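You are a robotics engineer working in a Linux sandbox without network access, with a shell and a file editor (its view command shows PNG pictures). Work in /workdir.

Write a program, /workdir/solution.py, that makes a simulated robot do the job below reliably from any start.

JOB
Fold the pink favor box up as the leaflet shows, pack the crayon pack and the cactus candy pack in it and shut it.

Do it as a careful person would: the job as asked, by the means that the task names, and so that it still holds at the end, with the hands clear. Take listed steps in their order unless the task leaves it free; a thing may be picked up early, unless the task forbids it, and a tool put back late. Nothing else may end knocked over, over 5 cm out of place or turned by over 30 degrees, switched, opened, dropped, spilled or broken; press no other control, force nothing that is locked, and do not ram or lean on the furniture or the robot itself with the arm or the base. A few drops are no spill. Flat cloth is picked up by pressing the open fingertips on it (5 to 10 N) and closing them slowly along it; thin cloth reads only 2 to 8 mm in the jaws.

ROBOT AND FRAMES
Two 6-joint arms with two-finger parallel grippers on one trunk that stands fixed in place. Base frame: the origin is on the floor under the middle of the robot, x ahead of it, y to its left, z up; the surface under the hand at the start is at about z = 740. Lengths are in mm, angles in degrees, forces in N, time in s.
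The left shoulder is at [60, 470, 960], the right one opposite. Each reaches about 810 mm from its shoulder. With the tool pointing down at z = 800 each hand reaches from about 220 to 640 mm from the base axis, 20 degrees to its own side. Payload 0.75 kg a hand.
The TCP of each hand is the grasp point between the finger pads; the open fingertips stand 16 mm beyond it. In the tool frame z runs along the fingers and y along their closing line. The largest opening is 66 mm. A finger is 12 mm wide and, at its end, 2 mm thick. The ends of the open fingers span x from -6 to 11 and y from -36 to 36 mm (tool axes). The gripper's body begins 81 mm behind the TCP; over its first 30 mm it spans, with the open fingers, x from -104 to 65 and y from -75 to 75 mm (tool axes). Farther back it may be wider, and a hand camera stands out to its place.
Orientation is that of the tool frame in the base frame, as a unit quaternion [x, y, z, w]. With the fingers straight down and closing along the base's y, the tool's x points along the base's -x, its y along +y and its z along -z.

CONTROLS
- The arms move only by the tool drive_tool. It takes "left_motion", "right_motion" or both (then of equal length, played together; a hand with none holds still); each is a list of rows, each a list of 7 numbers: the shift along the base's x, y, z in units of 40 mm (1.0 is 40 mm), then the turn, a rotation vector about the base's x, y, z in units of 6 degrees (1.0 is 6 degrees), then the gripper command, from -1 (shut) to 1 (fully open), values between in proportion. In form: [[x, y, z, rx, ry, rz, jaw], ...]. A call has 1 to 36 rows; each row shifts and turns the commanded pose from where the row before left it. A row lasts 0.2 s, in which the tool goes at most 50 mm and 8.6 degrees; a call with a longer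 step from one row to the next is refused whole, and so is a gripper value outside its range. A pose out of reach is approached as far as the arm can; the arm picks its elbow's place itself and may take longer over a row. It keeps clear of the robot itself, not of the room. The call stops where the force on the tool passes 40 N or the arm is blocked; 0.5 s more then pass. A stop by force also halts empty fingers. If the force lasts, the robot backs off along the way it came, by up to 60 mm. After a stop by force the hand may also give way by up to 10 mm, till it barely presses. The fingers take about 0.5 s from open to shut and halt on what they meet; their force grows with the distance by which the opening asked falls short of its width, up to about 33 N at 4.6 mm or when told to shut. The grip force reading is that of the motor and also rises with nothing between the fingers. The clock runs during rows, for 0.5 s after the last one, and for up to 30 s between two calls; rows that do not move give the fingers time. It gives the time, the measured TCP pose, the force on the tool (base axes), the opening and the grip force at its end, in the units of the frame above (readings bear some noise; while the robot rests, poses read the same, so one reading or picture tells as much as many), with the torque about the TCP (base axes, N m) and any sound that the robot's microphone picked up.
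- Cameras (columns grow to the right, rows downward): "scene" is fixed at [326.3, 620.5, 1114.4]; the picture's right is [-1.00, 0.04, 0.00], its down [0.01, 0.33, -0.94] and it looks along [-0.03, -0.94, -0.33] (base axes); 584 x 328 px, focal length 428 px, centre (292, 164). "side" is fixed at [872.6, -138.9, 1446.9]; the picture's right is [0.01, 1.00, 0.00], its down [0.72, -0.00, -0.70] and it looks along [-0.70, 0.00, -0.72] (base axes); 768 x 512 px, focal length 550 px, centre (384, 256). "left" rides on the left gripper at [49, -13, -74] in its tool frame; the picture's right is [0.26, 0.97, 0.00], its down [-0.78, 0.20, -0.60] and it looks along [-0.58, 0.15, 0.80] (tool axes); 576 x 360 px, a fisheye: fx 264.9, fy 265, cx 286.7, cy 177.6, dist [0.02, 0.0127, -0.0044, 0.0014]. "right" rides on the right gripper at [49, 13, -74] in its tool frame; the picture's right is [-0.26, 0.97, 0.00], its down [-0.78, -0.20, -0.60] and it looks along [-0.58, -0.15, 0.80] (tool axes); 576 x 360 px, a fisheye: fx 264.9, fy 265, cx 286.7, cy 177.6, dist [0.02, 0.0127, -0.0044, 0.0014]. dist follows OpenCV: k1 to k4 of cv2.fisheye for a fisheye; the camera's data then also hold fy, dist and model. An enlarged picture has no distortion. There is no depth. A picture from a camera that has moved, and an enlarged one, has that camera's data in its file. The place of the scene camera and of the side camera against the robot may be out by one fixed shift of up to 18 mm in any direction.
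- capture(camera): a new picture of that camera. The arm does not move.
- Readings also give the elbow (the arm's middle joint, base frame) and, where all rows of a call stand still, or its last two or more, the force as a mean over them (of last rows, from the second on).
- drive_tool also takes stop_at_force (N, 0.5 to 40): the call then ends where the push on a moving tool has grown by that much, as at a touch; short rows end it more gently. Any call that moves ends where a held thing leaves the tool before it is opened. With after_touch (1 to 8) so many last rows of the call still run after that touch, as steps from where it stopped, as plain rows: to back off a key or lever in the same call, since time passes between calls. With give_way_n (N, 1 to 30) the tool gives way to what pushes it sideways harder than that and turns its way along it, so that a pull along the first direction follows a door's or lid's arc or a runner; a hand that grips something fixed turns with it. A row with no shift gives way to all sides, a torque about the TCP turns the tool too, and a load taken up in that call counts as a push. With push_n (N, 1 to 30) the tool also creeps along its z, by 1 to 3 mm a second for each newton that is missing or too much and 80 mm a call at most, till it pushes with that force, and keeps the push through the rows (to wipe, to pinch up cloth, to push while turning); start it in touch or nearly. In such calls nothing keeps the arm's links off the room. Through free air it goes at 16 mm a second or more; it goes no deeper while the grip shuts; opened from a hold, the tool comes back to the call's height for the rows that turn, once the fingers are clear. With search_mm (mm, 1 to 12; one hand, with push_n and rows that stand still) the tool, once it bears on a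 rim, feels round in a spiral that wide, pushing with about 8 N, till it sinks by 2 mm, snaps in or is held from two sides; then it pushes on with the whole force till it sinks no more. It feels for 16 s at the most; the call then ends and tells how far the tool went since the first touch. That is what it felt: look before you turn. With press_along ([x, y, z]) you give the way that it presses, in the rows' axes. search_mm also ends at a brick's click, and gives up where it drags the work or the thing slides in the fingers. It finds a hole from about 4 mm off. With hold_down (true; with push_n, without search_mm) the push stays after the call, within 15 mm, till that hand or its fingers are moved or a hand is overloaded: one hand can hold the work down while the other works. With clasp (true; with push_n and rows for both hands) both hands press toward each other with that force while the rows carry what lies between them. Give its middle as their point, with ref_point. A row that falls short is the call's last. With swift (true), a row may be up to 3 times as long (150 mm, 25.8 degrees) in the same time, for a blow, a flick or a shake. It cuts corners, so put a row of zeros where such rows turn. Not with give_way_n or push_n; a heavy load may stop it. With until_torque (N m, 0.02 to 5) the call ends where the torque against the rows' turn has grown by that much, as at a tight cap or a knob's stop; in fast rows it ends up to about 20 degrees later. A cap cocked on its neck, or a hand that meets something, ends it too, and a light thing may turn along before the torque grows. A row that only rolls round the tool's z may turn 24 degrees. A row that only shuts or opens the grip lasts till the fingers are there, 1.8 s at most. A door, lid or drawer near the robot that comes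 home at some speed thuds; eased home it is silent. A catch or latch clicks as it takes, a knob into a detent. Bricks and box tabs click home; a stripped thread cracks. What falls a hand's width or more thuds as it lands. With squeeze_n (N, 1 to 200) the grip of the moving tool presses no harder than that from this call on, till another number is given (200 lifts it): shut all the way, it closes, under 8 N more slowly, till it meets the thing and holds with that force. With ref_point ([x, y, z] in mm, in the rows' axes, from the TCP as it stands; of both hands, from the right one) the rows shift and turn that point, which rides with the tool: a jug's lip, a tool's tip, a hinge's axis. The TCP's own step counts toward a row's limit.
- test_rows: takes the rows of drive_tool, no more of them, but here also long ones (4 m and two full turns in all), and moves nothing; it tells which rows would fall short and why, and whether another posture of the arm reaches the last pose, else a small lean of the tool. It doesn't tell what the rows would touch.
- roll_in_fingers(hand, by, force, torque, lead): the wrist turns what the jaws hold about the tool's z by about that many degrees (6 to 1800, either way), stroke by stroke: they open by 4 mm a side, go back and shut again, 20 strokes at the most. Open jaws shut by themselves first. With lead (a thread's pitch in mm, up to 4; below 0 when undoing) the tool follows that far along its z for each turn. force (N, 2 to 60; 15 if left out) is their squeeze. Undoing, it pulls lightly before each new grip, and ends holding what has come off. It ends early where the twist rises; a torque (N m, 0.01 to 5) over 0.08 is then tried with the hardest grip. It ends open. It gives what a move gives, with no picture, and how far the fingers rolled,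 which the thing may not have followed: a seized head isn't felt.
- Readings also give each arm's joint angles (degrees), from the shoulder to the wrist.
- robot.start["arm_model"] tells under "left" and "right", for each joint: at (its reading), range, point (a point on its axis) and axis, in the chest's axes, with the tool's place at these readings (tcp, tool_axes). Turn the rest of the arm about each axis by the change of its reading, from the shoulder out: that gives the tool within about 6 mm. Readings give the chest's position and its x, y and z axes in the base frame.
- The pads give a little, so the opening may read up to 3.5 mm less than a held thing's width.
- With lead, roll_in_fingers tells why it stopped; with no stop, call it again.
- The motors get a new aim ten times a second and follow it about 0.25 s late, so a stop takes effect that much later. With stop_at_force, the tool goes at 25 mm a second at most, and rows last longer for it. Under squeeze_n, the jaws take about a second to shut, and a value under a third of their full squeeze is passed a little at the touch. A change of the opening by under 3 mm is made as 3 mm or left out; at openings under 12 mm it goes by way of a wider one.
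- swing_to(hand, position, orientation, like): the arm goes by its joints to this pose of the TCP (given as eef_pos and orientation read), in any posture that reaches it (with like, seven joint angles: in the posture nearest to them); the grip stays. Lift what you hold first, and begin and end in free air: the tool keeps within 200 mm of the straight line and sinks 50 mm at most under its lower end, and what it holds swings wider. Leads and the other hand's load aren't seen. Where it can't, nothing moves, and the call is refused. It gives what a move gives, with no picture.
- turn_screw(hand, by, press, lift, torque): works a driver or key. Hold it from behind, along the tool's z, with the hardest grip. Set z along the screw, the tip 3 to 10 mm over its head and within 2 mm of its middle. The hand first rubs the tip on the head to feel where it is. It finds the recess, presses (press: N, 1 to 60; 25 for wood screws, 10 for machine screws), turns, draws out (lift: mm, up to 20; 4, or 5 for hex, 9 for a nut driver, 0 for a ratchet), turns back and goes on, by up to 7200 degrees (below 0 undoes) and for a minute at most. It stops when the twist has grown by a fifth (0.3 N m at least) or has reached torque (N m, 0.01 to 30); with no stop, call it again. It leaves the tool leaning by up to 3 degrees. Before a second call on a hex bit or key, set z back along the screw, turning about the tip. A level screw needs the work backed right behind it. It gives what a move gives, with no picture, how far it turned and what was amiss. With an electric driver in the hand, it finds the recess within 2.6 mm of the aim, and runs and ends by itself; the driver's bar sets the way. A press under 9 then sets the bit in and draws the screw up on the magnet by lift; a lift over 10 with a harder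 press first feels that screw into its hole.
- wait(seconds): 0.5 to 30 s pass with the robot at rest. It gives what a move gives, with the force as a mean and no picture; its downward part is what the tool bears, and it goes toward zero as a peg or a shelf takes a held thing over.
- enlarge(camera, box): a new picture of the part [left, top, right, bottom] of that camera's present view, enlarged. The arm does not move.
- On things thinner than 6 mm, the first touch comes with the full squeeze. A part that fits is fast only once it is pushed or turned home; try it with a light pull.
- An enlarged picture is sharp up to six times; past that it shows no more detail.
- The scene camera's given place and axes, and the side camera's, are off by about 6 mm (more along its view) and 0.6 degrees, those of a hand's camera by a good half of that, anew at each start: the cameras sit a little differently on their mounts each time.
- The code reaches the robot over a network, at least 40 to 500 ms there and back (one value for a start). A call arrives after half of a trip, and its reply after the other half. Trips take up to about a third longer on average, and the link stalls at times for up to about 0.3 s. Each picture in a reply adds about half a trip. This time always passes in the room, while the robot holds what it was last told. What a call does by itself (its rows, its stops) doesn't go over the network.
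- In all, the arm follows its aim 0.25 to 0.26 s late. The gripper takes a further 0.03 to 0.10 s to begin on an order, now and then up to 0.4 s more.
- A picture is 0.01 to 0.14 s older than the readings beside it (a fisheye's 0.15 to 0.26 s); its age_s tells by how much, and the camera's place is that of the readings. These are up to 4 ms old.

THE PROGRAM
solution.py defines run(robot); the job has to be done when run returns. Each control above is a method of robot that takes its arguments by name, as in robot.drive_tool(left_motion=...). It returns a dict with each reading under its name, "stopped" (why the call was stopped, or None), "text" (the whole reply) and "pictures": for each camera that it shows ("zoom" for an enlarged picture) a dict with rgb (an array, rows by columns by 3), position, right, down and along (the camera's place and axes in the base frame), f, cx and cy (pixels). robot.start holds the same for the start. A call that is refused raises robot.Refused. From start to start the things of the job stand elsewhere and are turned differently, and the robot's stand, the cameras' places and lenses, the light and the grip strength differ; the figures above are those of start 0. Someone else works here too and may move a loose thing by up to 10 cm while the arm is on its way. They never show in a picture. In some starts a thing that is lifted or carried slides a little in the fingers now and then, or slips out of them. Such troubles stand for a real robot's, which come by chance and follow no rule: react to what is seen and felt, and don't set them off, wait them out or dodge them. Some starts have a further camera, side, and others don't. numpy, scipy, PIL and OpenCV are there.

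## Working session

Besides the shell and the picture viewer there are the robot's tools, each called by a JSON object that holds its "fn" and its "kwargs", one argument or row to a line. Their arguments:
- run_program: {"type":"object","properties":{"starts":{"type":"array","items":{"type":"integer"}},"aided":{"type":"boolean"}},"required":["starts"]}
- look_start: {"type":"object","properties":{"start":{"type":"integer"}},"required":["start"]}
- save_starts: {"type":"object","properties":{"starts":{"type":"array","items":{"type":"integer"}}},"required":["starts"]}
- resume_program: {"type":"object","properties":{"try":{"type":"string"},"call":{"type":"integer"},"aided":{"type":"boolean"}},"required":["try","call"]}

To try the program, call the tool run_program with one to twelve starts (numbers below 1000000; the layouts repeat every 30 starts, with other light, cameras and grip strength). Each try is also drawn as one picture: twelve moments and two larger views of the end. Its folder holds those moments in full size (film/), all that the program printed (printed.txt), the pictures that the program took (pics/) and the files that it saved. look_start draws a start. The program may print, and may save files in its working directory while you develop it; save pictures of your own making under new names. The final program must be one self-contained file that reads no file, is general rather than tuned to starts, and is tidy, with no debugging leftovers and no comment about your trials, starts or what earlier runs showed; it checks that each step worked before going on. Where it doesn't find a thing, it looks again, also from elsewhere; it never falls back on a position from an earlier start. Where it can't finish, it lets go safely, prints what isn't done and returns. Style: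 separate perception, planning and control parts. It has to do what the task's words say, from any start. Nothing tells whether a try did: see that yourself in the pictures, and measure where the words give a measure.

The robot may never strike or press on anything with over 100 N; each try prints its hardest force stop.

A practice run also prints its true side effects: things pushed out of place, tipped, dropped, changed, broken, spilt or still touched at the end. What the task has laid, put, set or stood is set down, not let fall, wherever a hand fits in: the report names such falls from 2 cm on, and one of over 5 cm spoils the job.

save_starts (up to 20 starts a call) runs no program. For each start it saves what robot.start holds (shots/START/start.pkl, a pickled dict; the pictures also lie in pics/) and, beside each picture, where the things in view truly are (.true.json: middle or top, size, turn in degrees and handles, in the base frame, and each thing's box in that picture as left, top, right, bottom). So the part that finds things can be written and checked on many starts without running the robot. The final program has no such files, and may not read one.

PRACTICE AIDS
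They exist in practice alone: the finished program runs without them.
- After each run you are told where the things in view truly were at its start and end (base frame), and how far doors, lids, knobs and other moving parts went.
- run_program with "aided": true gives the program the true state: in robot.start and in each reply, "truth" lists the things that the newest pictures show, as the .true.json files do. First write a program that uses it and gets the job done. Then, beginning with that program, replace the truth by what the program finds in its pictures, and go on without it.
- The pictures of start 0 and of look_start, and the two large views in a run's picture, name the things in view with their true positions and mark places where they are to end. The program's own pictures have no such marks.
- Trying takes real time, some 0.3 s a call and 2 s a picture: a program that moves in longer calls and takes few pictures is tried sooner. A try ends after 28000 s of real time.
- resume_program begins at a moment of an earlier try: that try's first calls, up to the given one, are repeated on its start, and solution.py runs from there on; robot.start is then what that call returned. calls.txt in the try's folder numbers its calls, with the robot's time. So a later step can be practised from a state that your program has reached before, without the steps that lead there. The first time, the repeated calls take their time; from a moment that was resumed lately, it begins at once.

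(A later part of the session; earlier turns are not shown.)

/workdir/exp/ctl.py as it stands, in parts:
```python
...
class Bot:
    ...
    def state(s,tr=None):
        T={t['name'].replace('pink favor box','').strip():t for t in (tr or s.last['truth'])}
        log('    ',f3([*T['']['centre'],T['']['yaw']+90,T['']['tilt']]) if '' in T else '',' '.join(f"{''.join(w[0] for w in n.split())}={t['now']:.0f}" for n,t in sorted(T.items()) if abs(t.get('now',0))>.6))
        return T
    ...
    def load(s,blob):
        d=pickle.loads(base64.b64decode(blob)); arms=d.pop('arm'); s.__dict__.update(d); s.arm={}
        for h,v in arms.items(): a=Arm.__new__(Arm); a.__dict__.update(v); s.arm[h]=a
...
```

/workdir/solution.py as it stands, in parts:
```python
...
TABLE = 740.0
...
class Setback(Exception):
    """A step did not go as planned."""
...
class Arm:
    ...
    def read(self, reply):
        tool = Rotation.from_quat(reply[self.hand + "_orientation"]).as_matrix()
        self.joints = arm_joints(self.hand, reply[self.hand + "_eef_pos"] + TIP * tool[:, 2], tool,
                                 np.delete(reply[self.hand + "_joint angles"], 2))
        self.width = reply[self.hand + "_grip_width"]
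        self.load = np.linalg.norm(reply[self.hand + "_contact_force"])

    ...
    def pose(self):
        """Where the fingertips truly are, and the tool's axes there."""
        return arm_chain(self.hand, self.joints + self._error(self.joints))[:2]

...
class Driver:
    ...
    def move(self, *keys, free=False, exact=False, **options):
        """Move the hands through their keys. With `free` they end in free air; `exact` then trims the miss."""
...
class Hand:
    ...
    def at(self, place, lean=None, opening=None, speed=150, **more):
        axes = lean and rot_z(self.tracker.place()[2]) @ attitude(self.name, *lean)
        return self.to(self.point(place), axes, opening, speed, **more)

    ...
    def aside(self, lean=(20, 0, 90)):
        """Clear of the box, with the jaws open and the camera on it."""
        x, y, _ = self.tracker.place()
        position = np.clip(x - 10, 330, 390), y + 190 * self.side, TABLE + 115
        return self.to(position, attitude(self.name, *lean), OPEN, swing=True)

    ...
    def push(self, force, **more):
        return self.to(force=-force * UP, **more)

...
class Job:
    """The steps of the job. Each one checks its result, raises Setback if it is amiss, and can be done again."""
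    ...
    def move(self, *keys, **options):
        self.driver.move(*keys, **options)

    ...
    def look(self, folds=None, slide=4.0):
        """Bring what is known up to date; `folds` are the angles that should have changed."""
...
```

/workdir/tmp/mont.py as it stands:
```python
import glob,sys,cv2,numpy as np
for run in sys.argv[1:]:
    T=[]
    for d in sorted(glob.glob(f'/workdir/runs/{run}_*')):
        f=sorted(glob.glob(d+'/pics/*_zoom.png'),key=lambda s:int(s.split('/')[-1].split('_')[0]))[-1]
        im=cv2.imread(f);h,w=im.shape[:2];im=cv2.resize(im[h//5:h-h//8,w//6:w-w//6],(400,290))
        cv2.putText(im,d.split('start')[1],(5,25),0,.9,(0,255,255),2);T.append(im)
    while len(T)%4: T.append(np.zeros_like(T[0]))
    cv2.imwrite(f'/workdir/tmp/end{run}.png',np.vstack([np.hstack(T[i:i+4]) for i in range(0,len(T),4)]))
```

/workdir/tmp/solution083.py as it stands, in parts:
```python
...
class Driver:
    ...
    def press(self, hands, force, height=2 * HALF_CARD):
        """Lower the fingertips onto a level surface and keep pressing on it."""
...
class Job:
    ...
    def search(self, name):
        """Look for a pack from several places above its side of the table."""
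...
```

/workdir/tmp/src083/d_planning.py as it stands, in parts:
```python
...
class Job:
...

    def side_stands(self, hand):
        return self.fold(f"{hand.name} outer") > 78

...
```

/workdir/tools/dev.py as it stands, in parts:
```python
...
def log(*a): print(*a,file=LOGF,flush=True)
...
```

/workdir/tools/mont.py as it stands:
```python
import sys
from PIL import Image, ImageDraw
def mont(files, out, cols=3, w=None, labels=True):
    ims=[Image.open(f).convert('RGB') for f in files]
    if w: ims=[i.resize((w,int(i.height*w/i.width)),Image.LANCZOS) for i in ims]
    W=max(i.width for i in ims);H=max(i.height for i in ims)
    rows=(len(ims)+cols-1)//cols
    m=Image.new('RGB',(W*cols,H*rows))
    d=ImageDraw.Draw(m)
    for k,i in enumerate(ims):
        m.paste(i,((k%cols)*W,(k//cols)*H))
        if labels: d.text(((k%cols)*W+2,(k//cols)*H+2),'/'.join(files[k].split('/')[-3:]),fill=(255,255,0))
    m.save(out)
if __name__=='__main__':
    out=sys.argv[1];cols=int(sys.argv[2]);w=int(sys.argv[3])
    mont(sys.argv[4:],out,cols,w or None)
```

```bash
cd /workdir && wc -c runs/085_*/printed.txt; cat runs/085_*/printed.txt; python3 tmp/mont.py 085; cmp solution.py tmp/solution083.py && echo same; ls runs/085_start1219; grep -n -i -E "click|heard|thud" runs/085_start1219/calls.txt | cut -c1-200 | head; head -c 600 runs/085_start1219/calls.txt; echo
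```

```text
0 runs/085_start1219/printed.txt
0 runs/085_start1221/printed.txt
0 runs/085_start1222/printed.txt
0 runs/085_start1225/printed.txt
0 runs/085_start1226/printed.txt
0 runs/085_start1227/printed.txt
0 total
same
calls.txt
film
film.png
pics
printed.txt
solution.py
1 0.2 s capture
2 0.6 s capture
3 4.2 s drive_tool
4 4.5 s capture
5 4.9 s capture
6 5.3 s enlarge
7 9.7 s drive_tool
8 9.9 s capture
9 10.3 s capture
10 10.9 s enlarge
11 15.6 s drive_tool
12 15.9 s capture
13 16.3 s capture
14 16.7 s enlarge
15 21.0 s drive_tool
16 21.3 s capture
17 21.7 s capture
18 22.1 s enlarge
19 26.6 s drive_tool
20 26.9 s capture
21 27.3 s capture
22 27.8 s enlarge
23 32.4 s drive_tool
24 32.6 s capture
25 34.6 s drive_tool
26 35.9 s drive_tool
27 36.2 s capture
28 40.8 s drive_tool
29 43.9 s drive_tool
30 46.7 s drive_tool
31 50.7 s drive_tool
32 53.9 s drive_tool
33
```

View /workdir/tmp/end085.png

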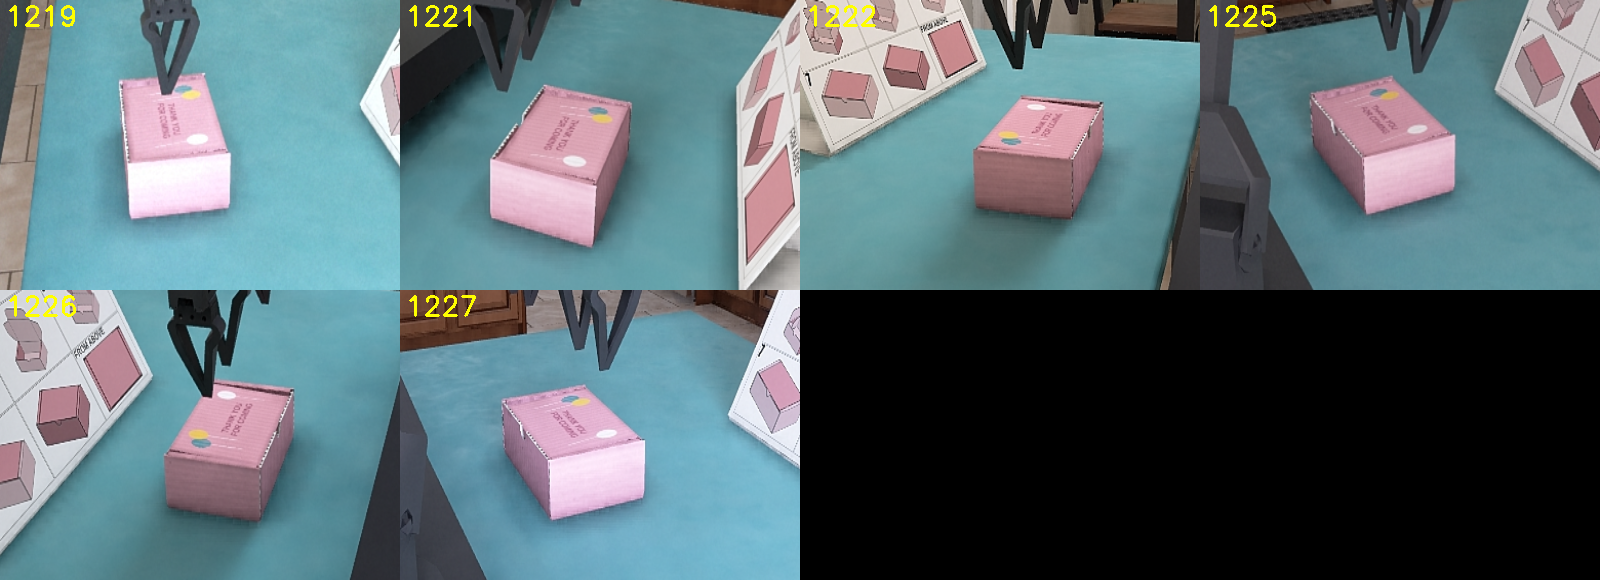

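```bash
cd /workdir && cat tools/fin.py; ls -d runs/07[0-6]_* | sed 's/_start.*//' | uniq -c; f=$(ls -d runs/072_* | head -1); echo $f; wc $f/printed.txt; sed -n 200,215p $f/printed.txt | cut -c1-260
```

```text
# final true folds of runs: fin.py 062 063
import sys,glob,pickle,numpy as np
for r in sys.argv[1:]:
    for d in sorted(glob.glob(f'/workdir/runs/{r}_*')):
        L=sorted(glob.glob(d+'/look*.pkl'))
        if not L: continue
        x=pickle.load(open(L[-1],'rb'));b,f=x['truth']
        if b is None: continue
        print(d.split('/')[-1],np.round(b).astype(int),' '.join(f"{''.join(w[0] for w in n.split())}={a:.0f}" for n,a in f.items() if abs(a-90)>2.5))
     12 runs/073
     10 runs/074
      1 runs/075
      3 runs/076
ls: cannot access 'runs/072_*': No such file or directory
wc: /printed.txt: No such file or directory
sed: can't read /printed.txt: No such file or directory
```

```bash
cd /workdir && python3 tools/fin.py $(ls -d runs/06[6-9]_* runs/07[0-2]_* runs/07[56]_*) 2>&1 | cut -c1-170 | tail -70
```

```text
ls: cannot access 'runs/07[0-2]_*': No such file or directory
```

```bash
cd /workdir && ls runs | sed 's/_start.*//' | uniq -c | tail -25 | tr '\n' ' '; echo; python3 tools/fin.py 064 065 066 067 068 069 075 076 079 080 081 082 2>&1 | cut -c1-170 | tail -60; df -h /workdir | tail -1
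```

```text
      3 057       1 058       4 059       4 060       8 061      10 062      10 063       1 064       1 065      12 066      12 067      12 068      12 073      10 074       1 075       3 076      12 077      12 078       1 079       1 080       1 081       1 082      12 083      12 084       6 085 
064_start18 [333   8 -19] f=81 b=86 l=-1 t=0 lo=50 lt=39 li=63 lw=0 rbe=104 ro=0 rt=0 ri=-0 rw=16
065_start18 [351  23 -18] f=84 b=44 l=-1 lfe=87 lo=50 lt=38 li=68 lw=0 rbe=104 ro=1 rt=0 ri=-0 rw=17
066_start15 [373   4   6] lt=85 li=94 lw=103 rt=93 ri=86 rw=103
066_start18 [351  45 -30] f=81 b=44 l=-1 t=0 lfe=86 lo=51 lt=36 li=70 lw=0 rbe=104 ro=0 rt=0 ri=-0 rw=16
066_start30 [394   3   8] li=87 lw=103 rt=94 ri=86 rw=103
066_start31 [377  -6  10] lw=103 rt=94 ri=86 rw=103
066_start32 [389   1  14] li=87 lw=103 rt=94 ri=86 rw=103
066_start34 [371  -3  20] l=66 t=102 lw=103 rt=93 ri=86 rw=103
066_start37 [350  90 -51] f=74 b=45 l=-1 t=0 lfe=86 lo=50 lt=39 li=66 lw=0 rbe=104 ro=0 rt=0 ri=-0 rw=13
066_start40 [391   5  11] lw=103 rt=94 ri=86 rw=103
066_start41 [389  -4   9] li=87 lw=103 rt=94 ri=86 rw=103
066_start44 [384  12   9] li=87 lw=103 rt=94 ri=86 rw=103
066_start46 [365  45 -35] f=80 b=44 l=-0 t=0 lfe=86 lo=51 lt=37 li=69 lw=0 rbe=104 ro=0 rt=0 ri=-0 rw=14
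066_start49 [392  13  10] lt=78 li=101 lw=103 rt=94 ri=86 rw=103
067_start18 [377  -7   0] li=87 lw=103 rt=94 ri=86 rw=103
067_start34 [391  -7   2] li=87 lw=103 rt=94 ri=86 rw=103
067_start35 [381  -6   2] lw=103 rt=93 ri=86 rw=103
067_start36 [382  -9  10] li=87 lw=103 rt=94 ri=86 rw=103
067_start37 [377  -6  -1] li=87 lw=103 rt=93 ri=86 rw=103
067_start38 [384 -11   2] lw=103 rt=94 ri=86 rw=103
067_start39 [379  -7   3] li=87 lw=103 rt=94 ri=86 rw=103
067_start42 [381  -3   2] li=87 lw=103 rt=93 ri=86 rw=103
067_start43 [385 -12   8] li=87 lw=103 rt=93 ri=86 rw=103
067_start45 [367  -2   2] li=87 lw=103 rt=93 ri=86 rw=103
067_start46 [370  -2   0] li=87 lw=103 rt=93 ri=86 rw=103
067_start47 [355  -1 -23] f=78 b=59 l=-0 t=0 lo=0 lt=0 li=-0 lw=0 rbe=103 ro=-0 rt=0 ri=-0 rw=16
068_start47 [367  -8   0] lw=103 rt=93 ri=86 rw=103
068_start48 [380  -2   2] li=87 lw=103 rt=93 ri=86 rw=103
068_start60 [377  -5   5] lw=103 rt=94 ri=86 rw=103
068_start61 [375 -10   1] li=87 lw=103 rt=94 ri=86 rw=103
068_start62 [381   3   0] li=87 lw=103 rt=94 ri=86 rw=103
068_start63 [379  -1   2] li=87 lw=103 rt=94 ri=86 rw=103
068_start64 [383 -10   2] li=87 lw=103 rt=94 ri=86 rw=103
068_start65 [315 -23  20] f=0 b=-0 l=-0 t=-0 lfe=-0 lbe=0 lo=-0 lt=0 li=0 lw=0 rfe=-0 rbe=0 ro=-0 rt=0 ri=0 rw=0
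068_start66 [379  -1   2] li=87 lw=103 rt=94 ri=86 rw=103
068_start67 [376   0  -2] li=87 lw=103 rt=93 ri=86 rw=103
068_start68 [381  -5  -1] li=87 lw=103 rt=93 ri=86 rw=103
068_start69 [372  -6   0] lw=103 rt=94 ri=86 rw=103
075_start28 [314  -5  -1] f=-3 b=40 l=1 t=0 lfe=1 lbe=0 lo=0 lt=0 li=-0 lw=0 rfe=0 rbe=0 ro=0 rt=0 ri=-0 rw=22
076_start118 [369  -5   0] li=87 lw=103 rt=94 ri=86 rw=103
076_start28 [376  -3   1] li=87 lw=103 rt=94 ri=86 rw=103
076_start58 [376 -11   9] lw=103 rt=94 ri=86 rw=103
080_start58 [371 -11   6] lw=103 rt=94 ri=86 rw=103
081_start58 [364 -11  -6] lt=95 li=85 lw=-25 rt=94 ri=86 rw=102
082_start58 [365  -8  -6] lt=95 li=85 lw=-25 rt=94 ri=86 rw=100
/dev/vda        252G   14G   68G  17% /
```

```bash
cd /workdir && cmp solution.py tmp/solution083.py && echo same
cat > tmp/lt.py <<'E'
import sys,glob,pickle,numpy as np
for d in sys.argv[1:]:
    print(d); last=None
    for p in sorted(glob.glob(d+'/look*.pkl')):
        x=pickle.load(open(p,'rb'));b,f=x['truth']
        if b is None or f.get('left outer',0)<70: continue
        v=tuple(round(f.get(n,np.nan)) if n in f else None for n in ('left top','left inner','right outer','right top','lid'))
        if v!=last: print('  ',p.split('/')[-1],v)
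        last=v
E
python3 tmp/lt.py runs/066_start15 runs/066_start49 runs/066_start30 runs/068_start60; ls runs/066_start49 | grep ck
```

```text
same
runs/066_start15
   look238.pkl (1, 1, 0, 0, -3)
   look252.pkl (79, 100, 1, 0, -2)
   look256.pkl (79, 100, 1, 0, 0)
   look263.pkl (86, 93, 0, 0, 0)
   look275.pkl (86, 95, 0, 0, -1)
   look291.pkl (86, 95, 43, 1, -1)
   look301.pkl (86, 95, 90, 80, -1)
   look305.pkl (85, 95, 90, 80, -1)
   look311.pkl (85, 94, 90, 93, -1)
   look358.pkl (85, 94, 90, 93, 0)
   look364.pkl (85, 94, 90, 93, -2)
   look369.pkl (85, 94, 90, 93, -3)
   look377.pkl (85, 94, 90, 93, -2)
   look399.pkl (85, 94, 90, 93, 42)
   look405.pkl (85, 94, 90, 93, 65)
   look412.pkl (85, 94, 90, 93, 91)
runs/066_start49
   look204.pkl (73, 106, 1, 0, 0)
   look214.pkl (80, 99, 0, 0, 0)
   look226.pkl (80, 101, 0, 0, -1)
   look238.pkl (79, 101, 44, 1, -1)
   look248.pkl (79, 101, 90, 80, -1)
   look252.pkl (78, 101, 90, 80, -1)
   look258.pkl (78, 101, 90, 95, -1)
   look273.pkl (78, 101, 90, 94, -1)
   look318.pkl (78, 101, 90, 94, -2)
   look344.pkl (78, 101, 90, 94, 45)
   look350.pkl (78, 101, 90, 94, 65)
   look357.pkl (78, 101, 90, 94, 91)
runs/066_start30
   look202.pkl (80, 100, 1, 0, -1)
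   look206.pkl (80, 100, 1, 0, 0)
   look213.pkl (95, 86, 0, 0, 0)
   look225.pkl (94, 86, 0, 0, -1)
   look237.pkl (94, 87, 45, 1, -1)
   look246.pkl (93, 87, 90, 80, -1)
   look250.pkl (92, 87, 90, 80, -1)
   look256.pkl (92, 87, 90, 94, -1)
   look302.pkl (92, 87, 90, 94, 0)
   look308.pkl (92, 87, 90, 94, -2)
   look328.pkl (92, 87, 90, 94, 45)
   look334.pkl (92, 87, 90, 94, 66)
   look341.pkl (92, 87, 90, 94, 91)
runs/068_start60
   look190.pkl (1, 1, 0, 0, -1)
   look208.pkl (80, 99, 1, 0, -1)
   look218.pkl (93, 86, 0, 0, -1)
   look230.pkl (93, 87, 0, 0, -1)
   look241.pkl (93, 87, 45, 1, -1)
   look251.pkl (93, 87, 90, 80, -1)
   look255.pkl (92, 87, 90, 80, -1)
   look262.pkl (92, 88, 90, 94, -1)
   look310.pkl (92, 88, 90, 94, 0)
   look328.pkl (92, 88, 90, 94, -2)
   look381.pkl (92, 88, 90, 94, -1)
   look385.pkl (92, 88, 90, 94, 44)
   look392.pkl (92, 88, 90, 94, 66)
   look399.pkl (92, 88, 90, 94, 91)
ck000.pkl
ck022.pkl
ck038.pkl
ck051.pkl
ck067.pkl
ck088.pkl
ck121.pkl
ck144.pkl
ck166.pkl
ck214.pkl
ck258.pkl
ck274.pkl
ck291.pkl
ck340.pkl
```

```bash
cd /workdir && grep -n -A12 "def lock_side" runs/066_start15/solution.py | cut -c1-150; for r in 066_start15:25[6-9] 066_start49:20[4-9] 066_start30:20[6-9] 068_start60:21[0-4]; do echo == $r; grep -E "^\[?#?${r#*:}\b" runs/${r%:*}/printed.txt | cut -c1-330; done; sed -n 300,304p runs/066_start15/printed.txt | cut -c1-300
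```

```text
1323:    def lock_side(self, hand, close):
1324-        """Roll a side wall in unless it stands, and press on it till its tabs have clicked into the floor."""
1325-        if not self.side_stands(hand):
1326-            close()
1327-            self.look()
1328-        if not self.side_stands(hand):
1329-            raise Setback(f"the {hand.name} wall has sprung open")
1330-        self.move(hand.at((-10, 79, 90), (-5, 0, 90, -8), 0), hand.at((-10, 79, 66)), exact=True)
1331-        self.driver.press([hand.name], 24, 58)
1332-        self.move(hand.push(0), hand.at((-10, 79, 85)), hand.at((-10, 150, 110)), hand.aside(), free=True)
1333-        if self.driver.heard.count("click") < 2:
1334-            raise Setback("the tabs have not clicked")
1335-        self.tracker.expect({f"{hand.name} {part}": 90 for part in ("outer", "top", "inner", "back ear", "front ear")}, 1)
== 066_start15:25[6-9]
== 066_start49:20[4-9]
== 066_start30:20[6-9]
== 068_start60:21[0-4]
```

```bash
cd /workdir && ls runs/066_start15 | sed 's/[0-9]\+//' | sort | uniq -c; wc runs/066_start15/*.txt; head -c 500 runs/066_start15/printed.txt; echo; cat tools/build.py; ls tools src
```

```text
      1 calls.txt
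     15 ck.pkl
      1 film
      1 film.png
      1 log.txt
     59 look.pkl
      1 pics
      1 printed.txt
      1 solution.py
  412  1648  8734 runs/066_start15/calls.txt
  281  2385 16767 runs/066_start15/log.txt
    1     6    30 runs/066_start15/printed.txt
  694  4039 25531 total
3 pry_wing the wing lies flat

# build.py final | build.py dev [last_step] [max_setbacks] [checkpoint.pkl]
import sys,glob,base64,zlib
src=''.join(open(f).read() for f in sorted(glob.glob('/workdir/src/*.py')))
if sys.argv[1]=='dev':
    a=sys.argv[2:]+[None]*3
    src+=open('/workdir/tools/dev.py').read()+f'LAST={a[0] or 99}\nMAXSET={a[1] or 99}\n'
    src+='BLOB='+(f'pickle.loads(zlib.decompress(base64.b64decode({base64.b64encode(zlib.compress(open(a[2],"rb").read()))!r})))' if a[2] else 'None')+'\n'
compile(src,'s','exec');open('/workdir/solution.py','w').write(src)
src:
a_geometry.py
b_perception.py
c_control.py
d_planning.py

tools:
build.py
dev.py
dry.py
dry2.py
dry_extra.py
ed.py
edge.py
edge2.py
fin.py
geo.py
last.sh
ld.py
lg.sh
lights.py
lights2.py
lights3.py
mk.py
mont.py
moved.py
opt.py
packev.py
packpics.py
packshow.py
show.py
sm.sh
st.py
tr.py
wing.sh
```

```bash
cd /workdir; cmp solution.py tmp/solution083.py && echo same; for r in 066_start15:'(25[6-9]|26[0-2])' 066_start49:'(20[4-9]|21[0-3])' 066_start30:'(20[6-9]|21[0-2])' 068_start60:'21[0-6]'; do echo == $r; grep -E "^\W*${r#*:}\b" runs/${r%:*}/log.txt | cut -c1-260; done; grep -n -B2 -A14 "drive_tool" tools/dev.py | cut -c1-220 | head -50
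```

```text
same
== 066_start15:(25[6-9]|26[0-2])
#258 lock_side+7 l -7,82,64 e3,3,-2 | 
#259 lock_side+8 l -7,82,59 e3,3,0 F9,-6,22 | F=87 lt=85 li=95
#260 lock_side+9 l -27,187,115 e0,-1,0 | rbe=104
== 066_start49:(20[4-9]|21[0-3])
#205 release_bac+8 r -6,190,114 e-1,0,-1 | B=82 box=384,11,2
#209 lock_side+7 l -12,78,67 e-2,-1,1 | 
#210 lock_side+8 l -9,80,57 e1,1,-1 F9,-10,23 | lt=80 li=99
#211 lock_side+9 l -7,191,114 e-1,1,-1 | rbe=104 box=384,13,2
== 066_start30:(20[6-9]|21[0-2])
#208 lock_side+7 l -15,75,65 e-5,-4,-1 | 
#209 lock_side+8 l -15,75,56 e-5,-4,-2 F9,-9,23 | lt=94 li=86
#210 lock_side+9 l -18,189,115 e-2,-1,0 | rbe=104 box=380,7,-1
== 068_start60:21[0-6]
#213 lock_side+7 l -12,79,67 e-2,0,1 | 
#214 lock_side+8 l -10,79,57 e0,0,-1 F6,-4,20 | lt=94 li=87
#215 lock_side+9 l -14,189,114 e-3,-1,-1 | rbe=104 box=376,8,0
```

```bash
cd /workdir && cat > tmp/press.py <<'E'
import glob,re,sys
rows=[]
for f in sorted(glob.glob('runs/*/log.txt')):
    if f[5:8]<(sys.argv[1] if len(sys.argv)>1 else '062'): continue
    st={'lt':None,'rt':None}; pre=None
    for line in open(f):
        before=dict(st)
        for k in st:
            m=re.search(r'\| .*\b'+k+r'=(-?\d+)',line)
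            if m and line.startswith('#'): st[k]=int(m.group(1))
        m=re.match(r'#\d+ lock_side\+(\d+) ([lr]) (-?\d+),(-?\d+),(-?\d+) e(\S+) ?(F\S+)?',line)
        if m and m.group(1)=='7': pre=m.group(4)
        if m and m.group(1)=='8':
            k=m.group(2)+'t'
            rows.append((m.group(2),abs(int(m.group(4))),abs(int(pre)),int(m.group(5)),before[k],st[k],m.group(7),f.split('/')[1]))
from itertools import groupby
for (h,v),g in groupby(sorted(rows,key=lambda r:r[:2]),key=lambda r:r[:2]):
    print(h,v,' '.join(f'{r[5]}(z{r[3]})' for r in g))
E
python3 tmp/press.py
```

```text
l 75 94(z56) 94(z56)
l 76 95(z56) 94(z58) 95(z56) 95(z57) 95(z55) 95(z55) 94(z54) 93(z56)
l 77 95(z57) 93(z56) 95(z56) 94(z56) 93(z56) 94(z54)
l 78 95(z55) 95(z55) 95(z56)
l 79 92(z57) 95(z59) 95(z57) 95(z57) 94(z57) 94(z56) 95(z56)
l 80 80(z57) 95(z56) 95(z57) 93(z56) 95(z56) 95(z58) 95(z55) 95(z55)
l 81 94(z56) 93(z57)
l 82 85(z59) 94(z56)
r 75 95(z56)
r 76 95(z57) 95(z57)
r 77 95(z57) 94(z56) 95(z57) 95(z56)
r 78 95(z56) 95(z56) 95(z57) 95(z56) 95(z57) 95(z56) 95(z56) 94(z58) 95(z57)
r 79 94(z57) 95(z56) 95(z56) 95(z57) 95(z57) 95(z56) 95(z57) 95(z57) 92(z57) 94(z56)
r 80 95(z57) 94(z56) 94(z56) 93(z57) 95(z57) 93(z56) 95(z56)
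r 81 95(z56)
```

```bash
cd /workdir
sed -n '/^def run/,$p' tools/dev.py | cut -c1-200; python3 tools/build.py dev 8 5
```

```text
def run(robot):
    spy=SPY[0]=Spy(robot)
    if BLOB: spy.last=spy.start={**BLOB['last'],'pictures':{'scene':dict(BLOB['scene'],rgb=np.zeros((*BLOB['size'],3),np.uint8))}}
    try: _r0(spy)
    except Halt: pass
    except Exception: log(traceback.format_exc()); print('CRASH')
    log(f'END t={spy.t:.0f} real={time.time()-T0:.0f}',spy.changes())
```

```bash
cd /workdir && tail -3 solution.py | cut -c1-100
```

```text
LAST=8
MAXSET=5
BLOB=None
```

{"fn": "run_program", "kwargs": {
  "starts": [1219],
  "aided": true
}}

```text
start 1219: the program ran to its end; ended at 483 s after 247 calls; force stops 0; side effects: none; picture: runs/086_start1219/film.png
truly, at the start (base frame, mm): pink favor box middle [346.0, -62.0, 741.0], turned -110.0 degrees; crayon pack middle [344.0, 274.0, 749.0], turned 87.0 degrees; pink favor box inside top [349.0, -63.0, 743.0], turned -110.0 degrees; cactus candy pack middle [588.0, -273.0, 750.0], turned 172.0 degrees; pink favor box right back ear middle [385.0, -193.0, 741.0], turned to 0.0 degrees (shut 90.0, open 0.0); pink favor box left front ear middle [307.0, 70.0, 741.0], turned to -0.0 degrees (shut 90.0, open 0.0); pink favor box right wall top middle [294.0, -199.0, 741.0], turned to 0.0 degrees (shut 90.0, open 0.0); pink favor box right inner wall middle [284.0, -228.0, 741.0], turned to 0.0 degrees (shut 90.0, open 0.0); pink favor box right outer wall middle [305.0, -170.0, 741.0], turned to -0.0 degrees (shut 90.0, open 0.0); pink favor box right lid wing middle [469.0, -211.0, 741.0], turned to 0.0 degrees (shut 90.0, open 0.0); pink favor box left outer wall middle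 [386.0, 47.0, 741.0], turned to -0.0 degrees (shut 90.0, open 0.0); pink favor box front wall middle [267.0, -32.0, 741.0], turned to 0.0 degrees (shut 90.0, open 0.0); pink favor box left wall top middle [397.0, 76.0, 741.0], turned to 0.0 degrees (shut 90.0, open 0.0); pink favor box left inner wall middle [408.0, 104.0, 741.0], turned to 0.0 degrees (shut 90.0, open 0.0); pink favor box back wall middle [425.0, -91.0, 741.0], turned to -0.0 degrees (shut 90.0, open 0.0); pink favor box right front ear middle [230.0, -136.0, 741.0], turned to -0.0 degrees (shut 90.0, open 0.0)
truly, at the end (base frame, mm): pink favor box middle [399.0, 12.0, 742.0], turned -94.0 degrees; crayon pack middle [509.0, 386.0, 749.0], turned 30.0 degrees; pink favor box inside top [403.0, 12.0, 743.0], turned -94.0 degrees; cactus candy pack middle [503.0, -382.0, 750.0], turned 150.0 degrees; pink favor box right lid wing middle [445.0, -88.0, 853.0], turned to 15.1 degrees (shut 90.0, open 0.0); pink favor box left lid wing middle [464.0, 105.0, 853.0], turned to 0.1 degrees (shut 90.0, open 0.0); pink favor box left wall top middle [406.0, 97.0, 796.0], turned to 94.9 degrees (shut 90.0, open 0.0); pink favor box right inner wall middle [387.0, -165.0, 742.0], turned to -0.0 degrees (shut 90.0, open 0.0); pink favor box right wall top middle [389.0, -135.0, 742.0], turned to 0.1 degrees (shut 90.0, open 0.0); pink favor box left outer wall middle [406.0, 100.0, 769.0], turned to 89.5 degrees (shut 90.0, open 0.0); pink favor box left front ear middle [373.0, 99.0, 769.0], turned to 89.5 degrees (shut 90.0, open 0.0); pink favor box left inner wall middle [405.0, 94.0, 769.0], turned to 85.5 degrees (shut 90.0, open 0.0); pink favor box left back ear middle [437.0, 94.0, 768.0], turned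 to 89.5 degrees (shut 90.0, open 0.0); pink favor box right outer wall middle [391.0, -104.0, 742.0], turned to 0.0 degrees (shut 90.0, open 0.0); pink favor box right front ear middle [361.0, -70.0, 769.0], turned to 92.1 degrees (shut 90.0, open 0.0); pink favor box right back ear middle [426.0, -69.0, 768.0], turned to 103.5 degrees (shut 90.0, open 0.0)
truly, parts that move: pink favor box right back ear turns from 90 (shut) to 0 (open) degrees: 0 at the start, 0 to 172 on the way, 103.5 at the end; pink favor box left front ear turns from 90 (shut) to 0 (open) degrees: -0 at the start, -30.8 to 172 on the way, 89.5 at the end; pink favor box right wall top turns from 90 (shut) to 0 (open) degrees: 0 at the start, 0 to 0.1 on the way, 0.1 at the end; pink favor box right inner wall turns from 90 (shut) to 0 (open) degrees: 0 at the start, 0 to 0 on the way, -0 at the end; pink favor box right outer wall turns from 90 (shut) to 0 (open) degrees: -0 at the start, -0 to 5.5 on the way, 0 at the end; pink favor box right lid wing turns from 90 (shut) to 0 (open) degrees: 0 at the start, 0 to 38.7 on the way, 15.1 at the end; pink favor box left outer wall turns from 90 (shut) to 0 (open) degrees: -0 at the start, -0 to 90.5 on the way, 89.5 at the end; pink favor box front wall turns from 90 (shut) to 0 (open) degrees: 0 at the start, 0 to 147.6 on the way, 88.1 at the end
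1 make_room the candy pack is not in the fingers
```

```bash
cd /workdir && cp tmp/solution083.py solution.py; grep -n -B5 -A2 "not in the fingers" runs/086_start1219/log.txt | cut -c1-220 | head -14; tail -9 runs/086_start1219/log.txt | cut -c1-200; ls runs/086_start1219 | grep ck | tail -2; grep -n -B1 -A16 "BLOB" tools/dev.py | sed -n 1,34p | cut -c1-190
```

```text
20-#32 pick+29 r 318,110,103 e-3,1,-4 F-18,15,-1 | 
21-#35 pick+29 r 303,113,34 e-1,0,-2 | 
22-#37 pick+34 r 300,116,5 e0,0,-2 w49.3 | cac=588,-275,750,172,0
23-  !! {'stopped': 'stopped in row 9 (right hand): the held thing left the tool; the commanded pose is now the measured one'}
24-#39 make_room+11 r 265,246,25 e3,0,3 w2.5 | cac=523,-356,750,156,0
25:  SETBACK the candy pack is not in the fingers
26-#40 withdraw+8 l -76,174,117 e0,0,2 | 
27-#41 withdraw+9 l -74,175,120 e2,0,5 | 
  LOOK236 800/0.97 d -2,2,0 -2,-1,0 box -6,-1,0 lo=91~1(90) lt=82~12(80) li=98~12(99) rbe=169~12(172) | 
#237 release_bac+10 r 14,190,115 e1,0,0 | box=400,10,-4
  LOOK240 1398/0.98 d -1,-6,0 -13,6,0 box -7,-2,-1 B=89~1(90) lt=83~12(80) li=98~12(99) rbe=110~11(172) | 
#242 lock_side+7 l -11,80,61 e-1,1,-5 | 
#243 lock_side+8 l -11,78,56 e0,-1,-2 F5,-5,24 | lt=95 li=86
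#244 lock_side+9 l -23,188,116 e2,-1,1 | rbe=104 box=399,12,-4
  LOOK247 1374/0.98 d 0,-3,0 0,2,0 box -6,-2,-1 rbe=108~6(104) | 
== 9 lock_side call 247 t=482 real=691
END t=482 real=691 
ck191.pkl
ck247.pkl
75-    _i0(job,robot)
76:    if BLOB:
77:        d=BLOB; job.__dict__.update(d['job']); job.tracker.__dict__.update(d['tracker']); job.driver.__dict__.update(d['driver']); robot.n=d['n']
78-        for h,a in job.driver.arms.items(): a.__dict__.update(d['arms'][h])
79-class Halt(BaseException): pass
80-def _steps(job):
81-    def wrap(i,f):
82-        def g(*a):
83-            spy=job.driver.robot
84-            if SETBACKS[0]>MAXSET: raise Halt
85-            pickle.dump(dict(snapshot(job),step=i),open(f'ck{spy.n:03d}.pkl','wb')); log(f'== {i} {f.__name__} call {spy.n} t={spy.t:.0f} real={time.time()-T0:.0f}')
86-            if i>LAST: raise Halt
87-            try: f(*a)
88-            except Setback as e:
89-                log('  SETBACK',str(e)[:90]); print(i,f.__name__,str(e)[:60]); SETBACKS[0]+=1
90-                if SETBACKS[0]>MAXSET: pickle.dump(dict(snapshot(job),step=i),open(f'ck{spy.n:03d}.pkl','wb')); raise Halt
91-                raise
92-        return g
93:    return [(w,wrap(i,f),*a) for i,(w,f,*a) in enumerate(_s0(job))][BLOB['step'] if BLOB else 0:]
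94-Job.__init__,Job.steps=_init,_steps
95-T0=time.time();SETBACKS=[0]
96-def run(robot):
97-    spy=SPY[0]=Spy(robot)
98:    if BLOB: spy.last=spy.start={**BLOB['last'],'pictures':{'scene':dict(BLOB['scene'],rgb=np.zeros((*BLOB['size'],3),np.uint8))}}
99-    try: _r0(spy)
100-    except Halt: pass
101-    except Exception: log(traceback.format_exc()); print('CRASH')
102-    log(f'END t={spy.t:.0f} real={time.time()-T0:.0f}',spy.changes())
```

```bash
cd /workdir && python3 tools/build.py dev 99 5 runs/086_start1219/ck247.pkl && cat >> solution.py <<'E'

def _probe(job):
    hand=job.left
    for v in (77,75,74,73,72,71,69):
        log('AIM',v)
        job.move(hand.at((-10, v, 90), (-5, 0, 90, -8), 0), hand.at((-10, v, 66)), exact=True)
        job.driver.press([hand.name], 24, 58)
        job.move(hand.push(0), hand.at((-10, v, 85)), hand.at((-10, 150, 110)), hand.aside(), free=True)
        job.look()
Job.steps=lambda job:[('probe',_probe,job)]
E
```

```text
(no output)
```

{"fn": "resume_program", "kwargs": {
  "try": "086_start1219",
  "call": 247,
  "aided": true
}}

```text
start 1219: the program ran to its end; ended at 560 s after 49 calls; force stops 0; side effects: none; picture: runs/087_start1219/film.png
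truly, at the start (base frame, mm): pink favor box middle [346.0, -62.0, 741.0], turned -110.0 degrees; crayon pack middle [344.0, 274.0, 749.0], turned 87.0 degrees; pink favor box inside top [349.0, -63.0, 743.0], turned -110.0 degrees; cactus candy pack middle [588.0, -273.0, 750.0], turned 172.0 degrees; pink favor box right back ear middle [385.0, -193.0, 741.0], turned to 0.0 degrees (shut 90.0, open 0.0); pink favor box left front ear middle [307.0, 70.0, 741.0], turned to -0.0 degrees (shut 90.0, open 0.0); pink favor box right wall top middle [294.0, -199.0, 741.0], turned to 0.0 degrees (shut 90.0, open 0.0); pink favor box right inner wall middle [284.0, -228.0, 741.0], turned to 0.0 degrees (shut 90.0, open 0.0); pink favor box right outer wall middle [305.0, -170.0, 741.0], turned to -0.0 degrees (shut 90.0, open 0.0); pink favor box right lid wing middle [469.0, -211.0, 741.0], turned to 0.0 degrees (shut 90.0, open 0.0); pink favor box left outer wall middle [386.0, 47.0, 741.0], turned to -0.0 degrees (shut 90.0, open 0.0); pink favor box front wall middle [267.0, -32.0, 741.0], turned to 0.0 degrees (shut 90.0, open 0.0); pink favor box left wall top middle [397.0, 76.0, 741.0], turned to 0.0 degrees (shut 90.0, open 0.0); pink favor box left inner wall middle [408.0, 104.0, 741.0], turned to 0.0 degrees (shut 90.0, open 0.0); pink favor box back wall middle [425.0, -91.0, 741.0], turned to -0.0 degrees (shut 90.0, open 0.0); pink favor box right front ear middle [230.0, -136.0, 741.0], turned to -0.0 degrees (shut 90.0, open 0.0)
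truly, at the end (base frame, mm): pink favor box middle [397.0, 38.0, 742.0], turned -96.0 degrees; crayon pack middle [509.0, 386.0, 749.0], turned 30.0 degrees; pink favor box inside top [401.0, 38.0, 743.0], turned -96.0 degrees; cactus candy pack middle [503.0, -382.0, 750.0], turned 150.0 degrees; pink favor box left lid wing middle [465.0, 129.0, 853.0], turned to 0.1 degrees (shut 90.0, open 0.0); pink favor box left wall top middle [407.0, 123.0, 796.0], turned to 94.1 degrees (shut 90.0, open 0.0); pink favor box right lid wing middle [439.0, -63.0, 853.0], turned to 15.1 degrees (shut 90.0, open 0.0); pink favor box left front ear middle [374.0, 126.0, 768.0], turned to 89.5 degrees (shut 90.0, open 0.0); pink favor box left outer wall middle [407.0, 126.0, 769.0], turned to 89.5 degrees (shut 90.0, open 0.0); pink favor box right inner wall middle [378.0, -138.0, 742.0], turned to -0.0 degrees (shut 90.0, open 0.0); pink favor box left inner wall middle [406.0, 119.0, 769.0], turned to 85.1 degrees (shut 90.0, open 0.0); pink favor box left back ear middle [438.0, 119.0, 768.0], turned to 89.5 degrees (shut 90.0, open 0.0); pink favor box right wall top middle [381.0, -108.0, 742.0], turned to 0.1 degrees (shut 90.0, open 0.0); pink favor box right outer wall middle [385.0, -77.0, 742.0], turned to -0.0 degrees (shut 90.0, open 0.0); pink favor box right back ear middle [421.0, -44.0, 768.0], turned to 103.2 degrees (shut 90.0, open 0.0); pink favor box right front ear middle [356.0, -42.0, 769.0], turned to 91.9 degrees (shut 90.0, open 0.0)
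truly, parts that move: pink favor box right back ear turns from 90 (shut) to 0 (open) degrees: 0 at the start, 0 to 172 on the way, 103.2 at the end; pink favor box left front ear turns from 90 (shut) to 0 (open) degrees: -0 at the start, -30.8 to 172 on the way, 89.5 at the end; pink favor box right wall top turns from 90 (shut) to 0 (open) degrees: 0 at the start, 0 to 0.1 on the way, 0.1 at the end; pink favor box right inner wall turns from 90 (shut) to 0 (open) degrees: 0 at the start, 0 to 0 on the way, -0 at the end; pink favor box right outer wall turns from 90 (shut) to 0 (open) degrees: -0 at the start, -0 to 5.5 on the way, -0 at the end; pink favor box right lid wing turns from 90 (shut) to 0 (open) degrees: 0 at the start, 0 to 38.7 on the way, 15.1 at the end; pink favor box left outer wall turns from 90 (shut) to 0 (open) degrees: -0 at the start, -0 to 90.5 on the way, 89.5 at the end; pink favor box front wall turns from 90 (shut) to 0 (open) degrees: 0 at the start, 0 to 147.6 on the way, 88.1 at the end
```

```bash
cd /workdir && cp tmp/solution083.py solution.py; grep -v LOOK runs/087_start1219/log.txt | cut -c1-150
```

```text
AIM 77
#249 _probe+4 l -12,80,57 e-1,3,-8 | F=88 B=90 lfe=90 lbe=90 lo=90 lt=95 li=86 rfe=92 rbe=104 rw=15 box=399,12,-4 cra=509,386,749,30,0 cac=503,-382,75
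#250 _probe+5 l -10,78,56 e1,1,-2 F3,-3,26 | box=401,10,-4
#251 _probe+6 l -23,187,115 e2,-2,0 | box=400,12,-4
AIM 75
#256 _probe+4 l -10,77,61 e1,2,-4 | 
#257 _probe+5 l -9,75,56 e2,0,-2 F8,-8,25 | 
#258 _probe+6 l -22,188,116 e2,-1,1 | box=399,15,-4
AIM 74
#262 _probe+4 l -11,75,66 e-1,1,0 | 
#263 _probe+5 l -12,75,54 e-2,1,-4 | 
#264 _probe+5 l -12,75,54 e-2,1,0 F2,-2,24 | 
#265 _probe+6 l -23,188,115 e1,-1,0 | box=399,17,-4
AIM 73
#270 _probe+4 l -13,77,58 e-2,4,-8 | 
#271 _probe+5 l -12,75,56 e-2,1,-3 F1,1,26 | 
#272 _probe+6 l -22,189,116 e2,0,1 | 
AIM 72
#276 _probe+4 l -11,73,65 e-1,1,-1 | 
#277 _probe+5 l -21,76,37 e-11,4,-21 | box=399,20,-4
#278 _probe+5 l -23,77,16 e-13,5,-21 | box=398,24,-5
#279 _probe+6 l -22,187,115 e2,-1,0 | 
AIM 71
#283 _probe+4 l -10,72,67 e0,1,1 | 
#284 _probe+5 l -21,77,36 e-11,6,-22 | box=398,30,-5
#285 _probe+5 l -23,77,16 e-13,6,-21 | box=398,32,-6
#286 _probe+6 l -26,186,116 e2,-2,1 | 
AIM 69
#290 _probe+4 l -10,70,67 e0,1,1 | 
#291 _probe+5 l -22,74,36 e-12,5,-22 | box=397,35,-6
#292 _probe+5 l -24,74,16 e-14,5,-20 | box=397,38,-6
#293 _probe+6 l -28,187,116 e2,-1,1 | 
END t=559 real=860 
```

```bash
cd /workdir && python3 - <<'E'
p='src/d_planning.py';s=open(p).read()
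old='''        self.move(hand.at((-10, 79, 90), (-5, 0, 90, -8), 0), hand.at((-10, 79, 66)), exact=True)
        self.driver.press([hand.name], 24, 58)
        self.move(hand.push(0), hand.at((-10, 79, 85)), hand.at((-10, 150, 110)), hand.aside(), free=True)
'''
assert s.count(old)==1
s=s.replace(old,'        self.press_rim(hand)\n')
old='    def side_stands(self, hand):\n'
s=s.replace(old,'''    def press_rim(self, hand):
        """Press on the inner edge of a side wall's top, and farther out if the fingers slide off that."""
        for out in (77.5, 79.5, 81.5):
            self.move(hand.at((-10, out, 90), (-5, 0, 90, -8), 0), hand.at((-10, out, 66)), exact=True)
            self.driver.press([hand.name], 24, 58)
            borne = hand.arm.pose()[0][2] > TABLE + 45
            self.move(hand.push(0), hand.at((-10, out, 85)), hand.at((-10, 150, 110)), hand.aside(), free=True)
            if borne:
                return
            self.look()
        raise Setback(f"the fingers slide off the {hand.name} wall")

'''+old)
open(p,'w').write(s)
E
python3 tools/build.py dev 99 5 runs/086_start1219/ck247.pkl && cat >> solution.py <<'E'

_pr=Job.press_rim
def _missed(job,hand):
    job.tracker.state[1]-=6*hand.side
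    _pr(job,hand)
Job.press_rim=_missed
_st=Job.steps
Job.steps=lambda job:[('probe',job.press_rim,job.left),('look',job.look)]+_st(job)
E
```

```text
(no output)
```

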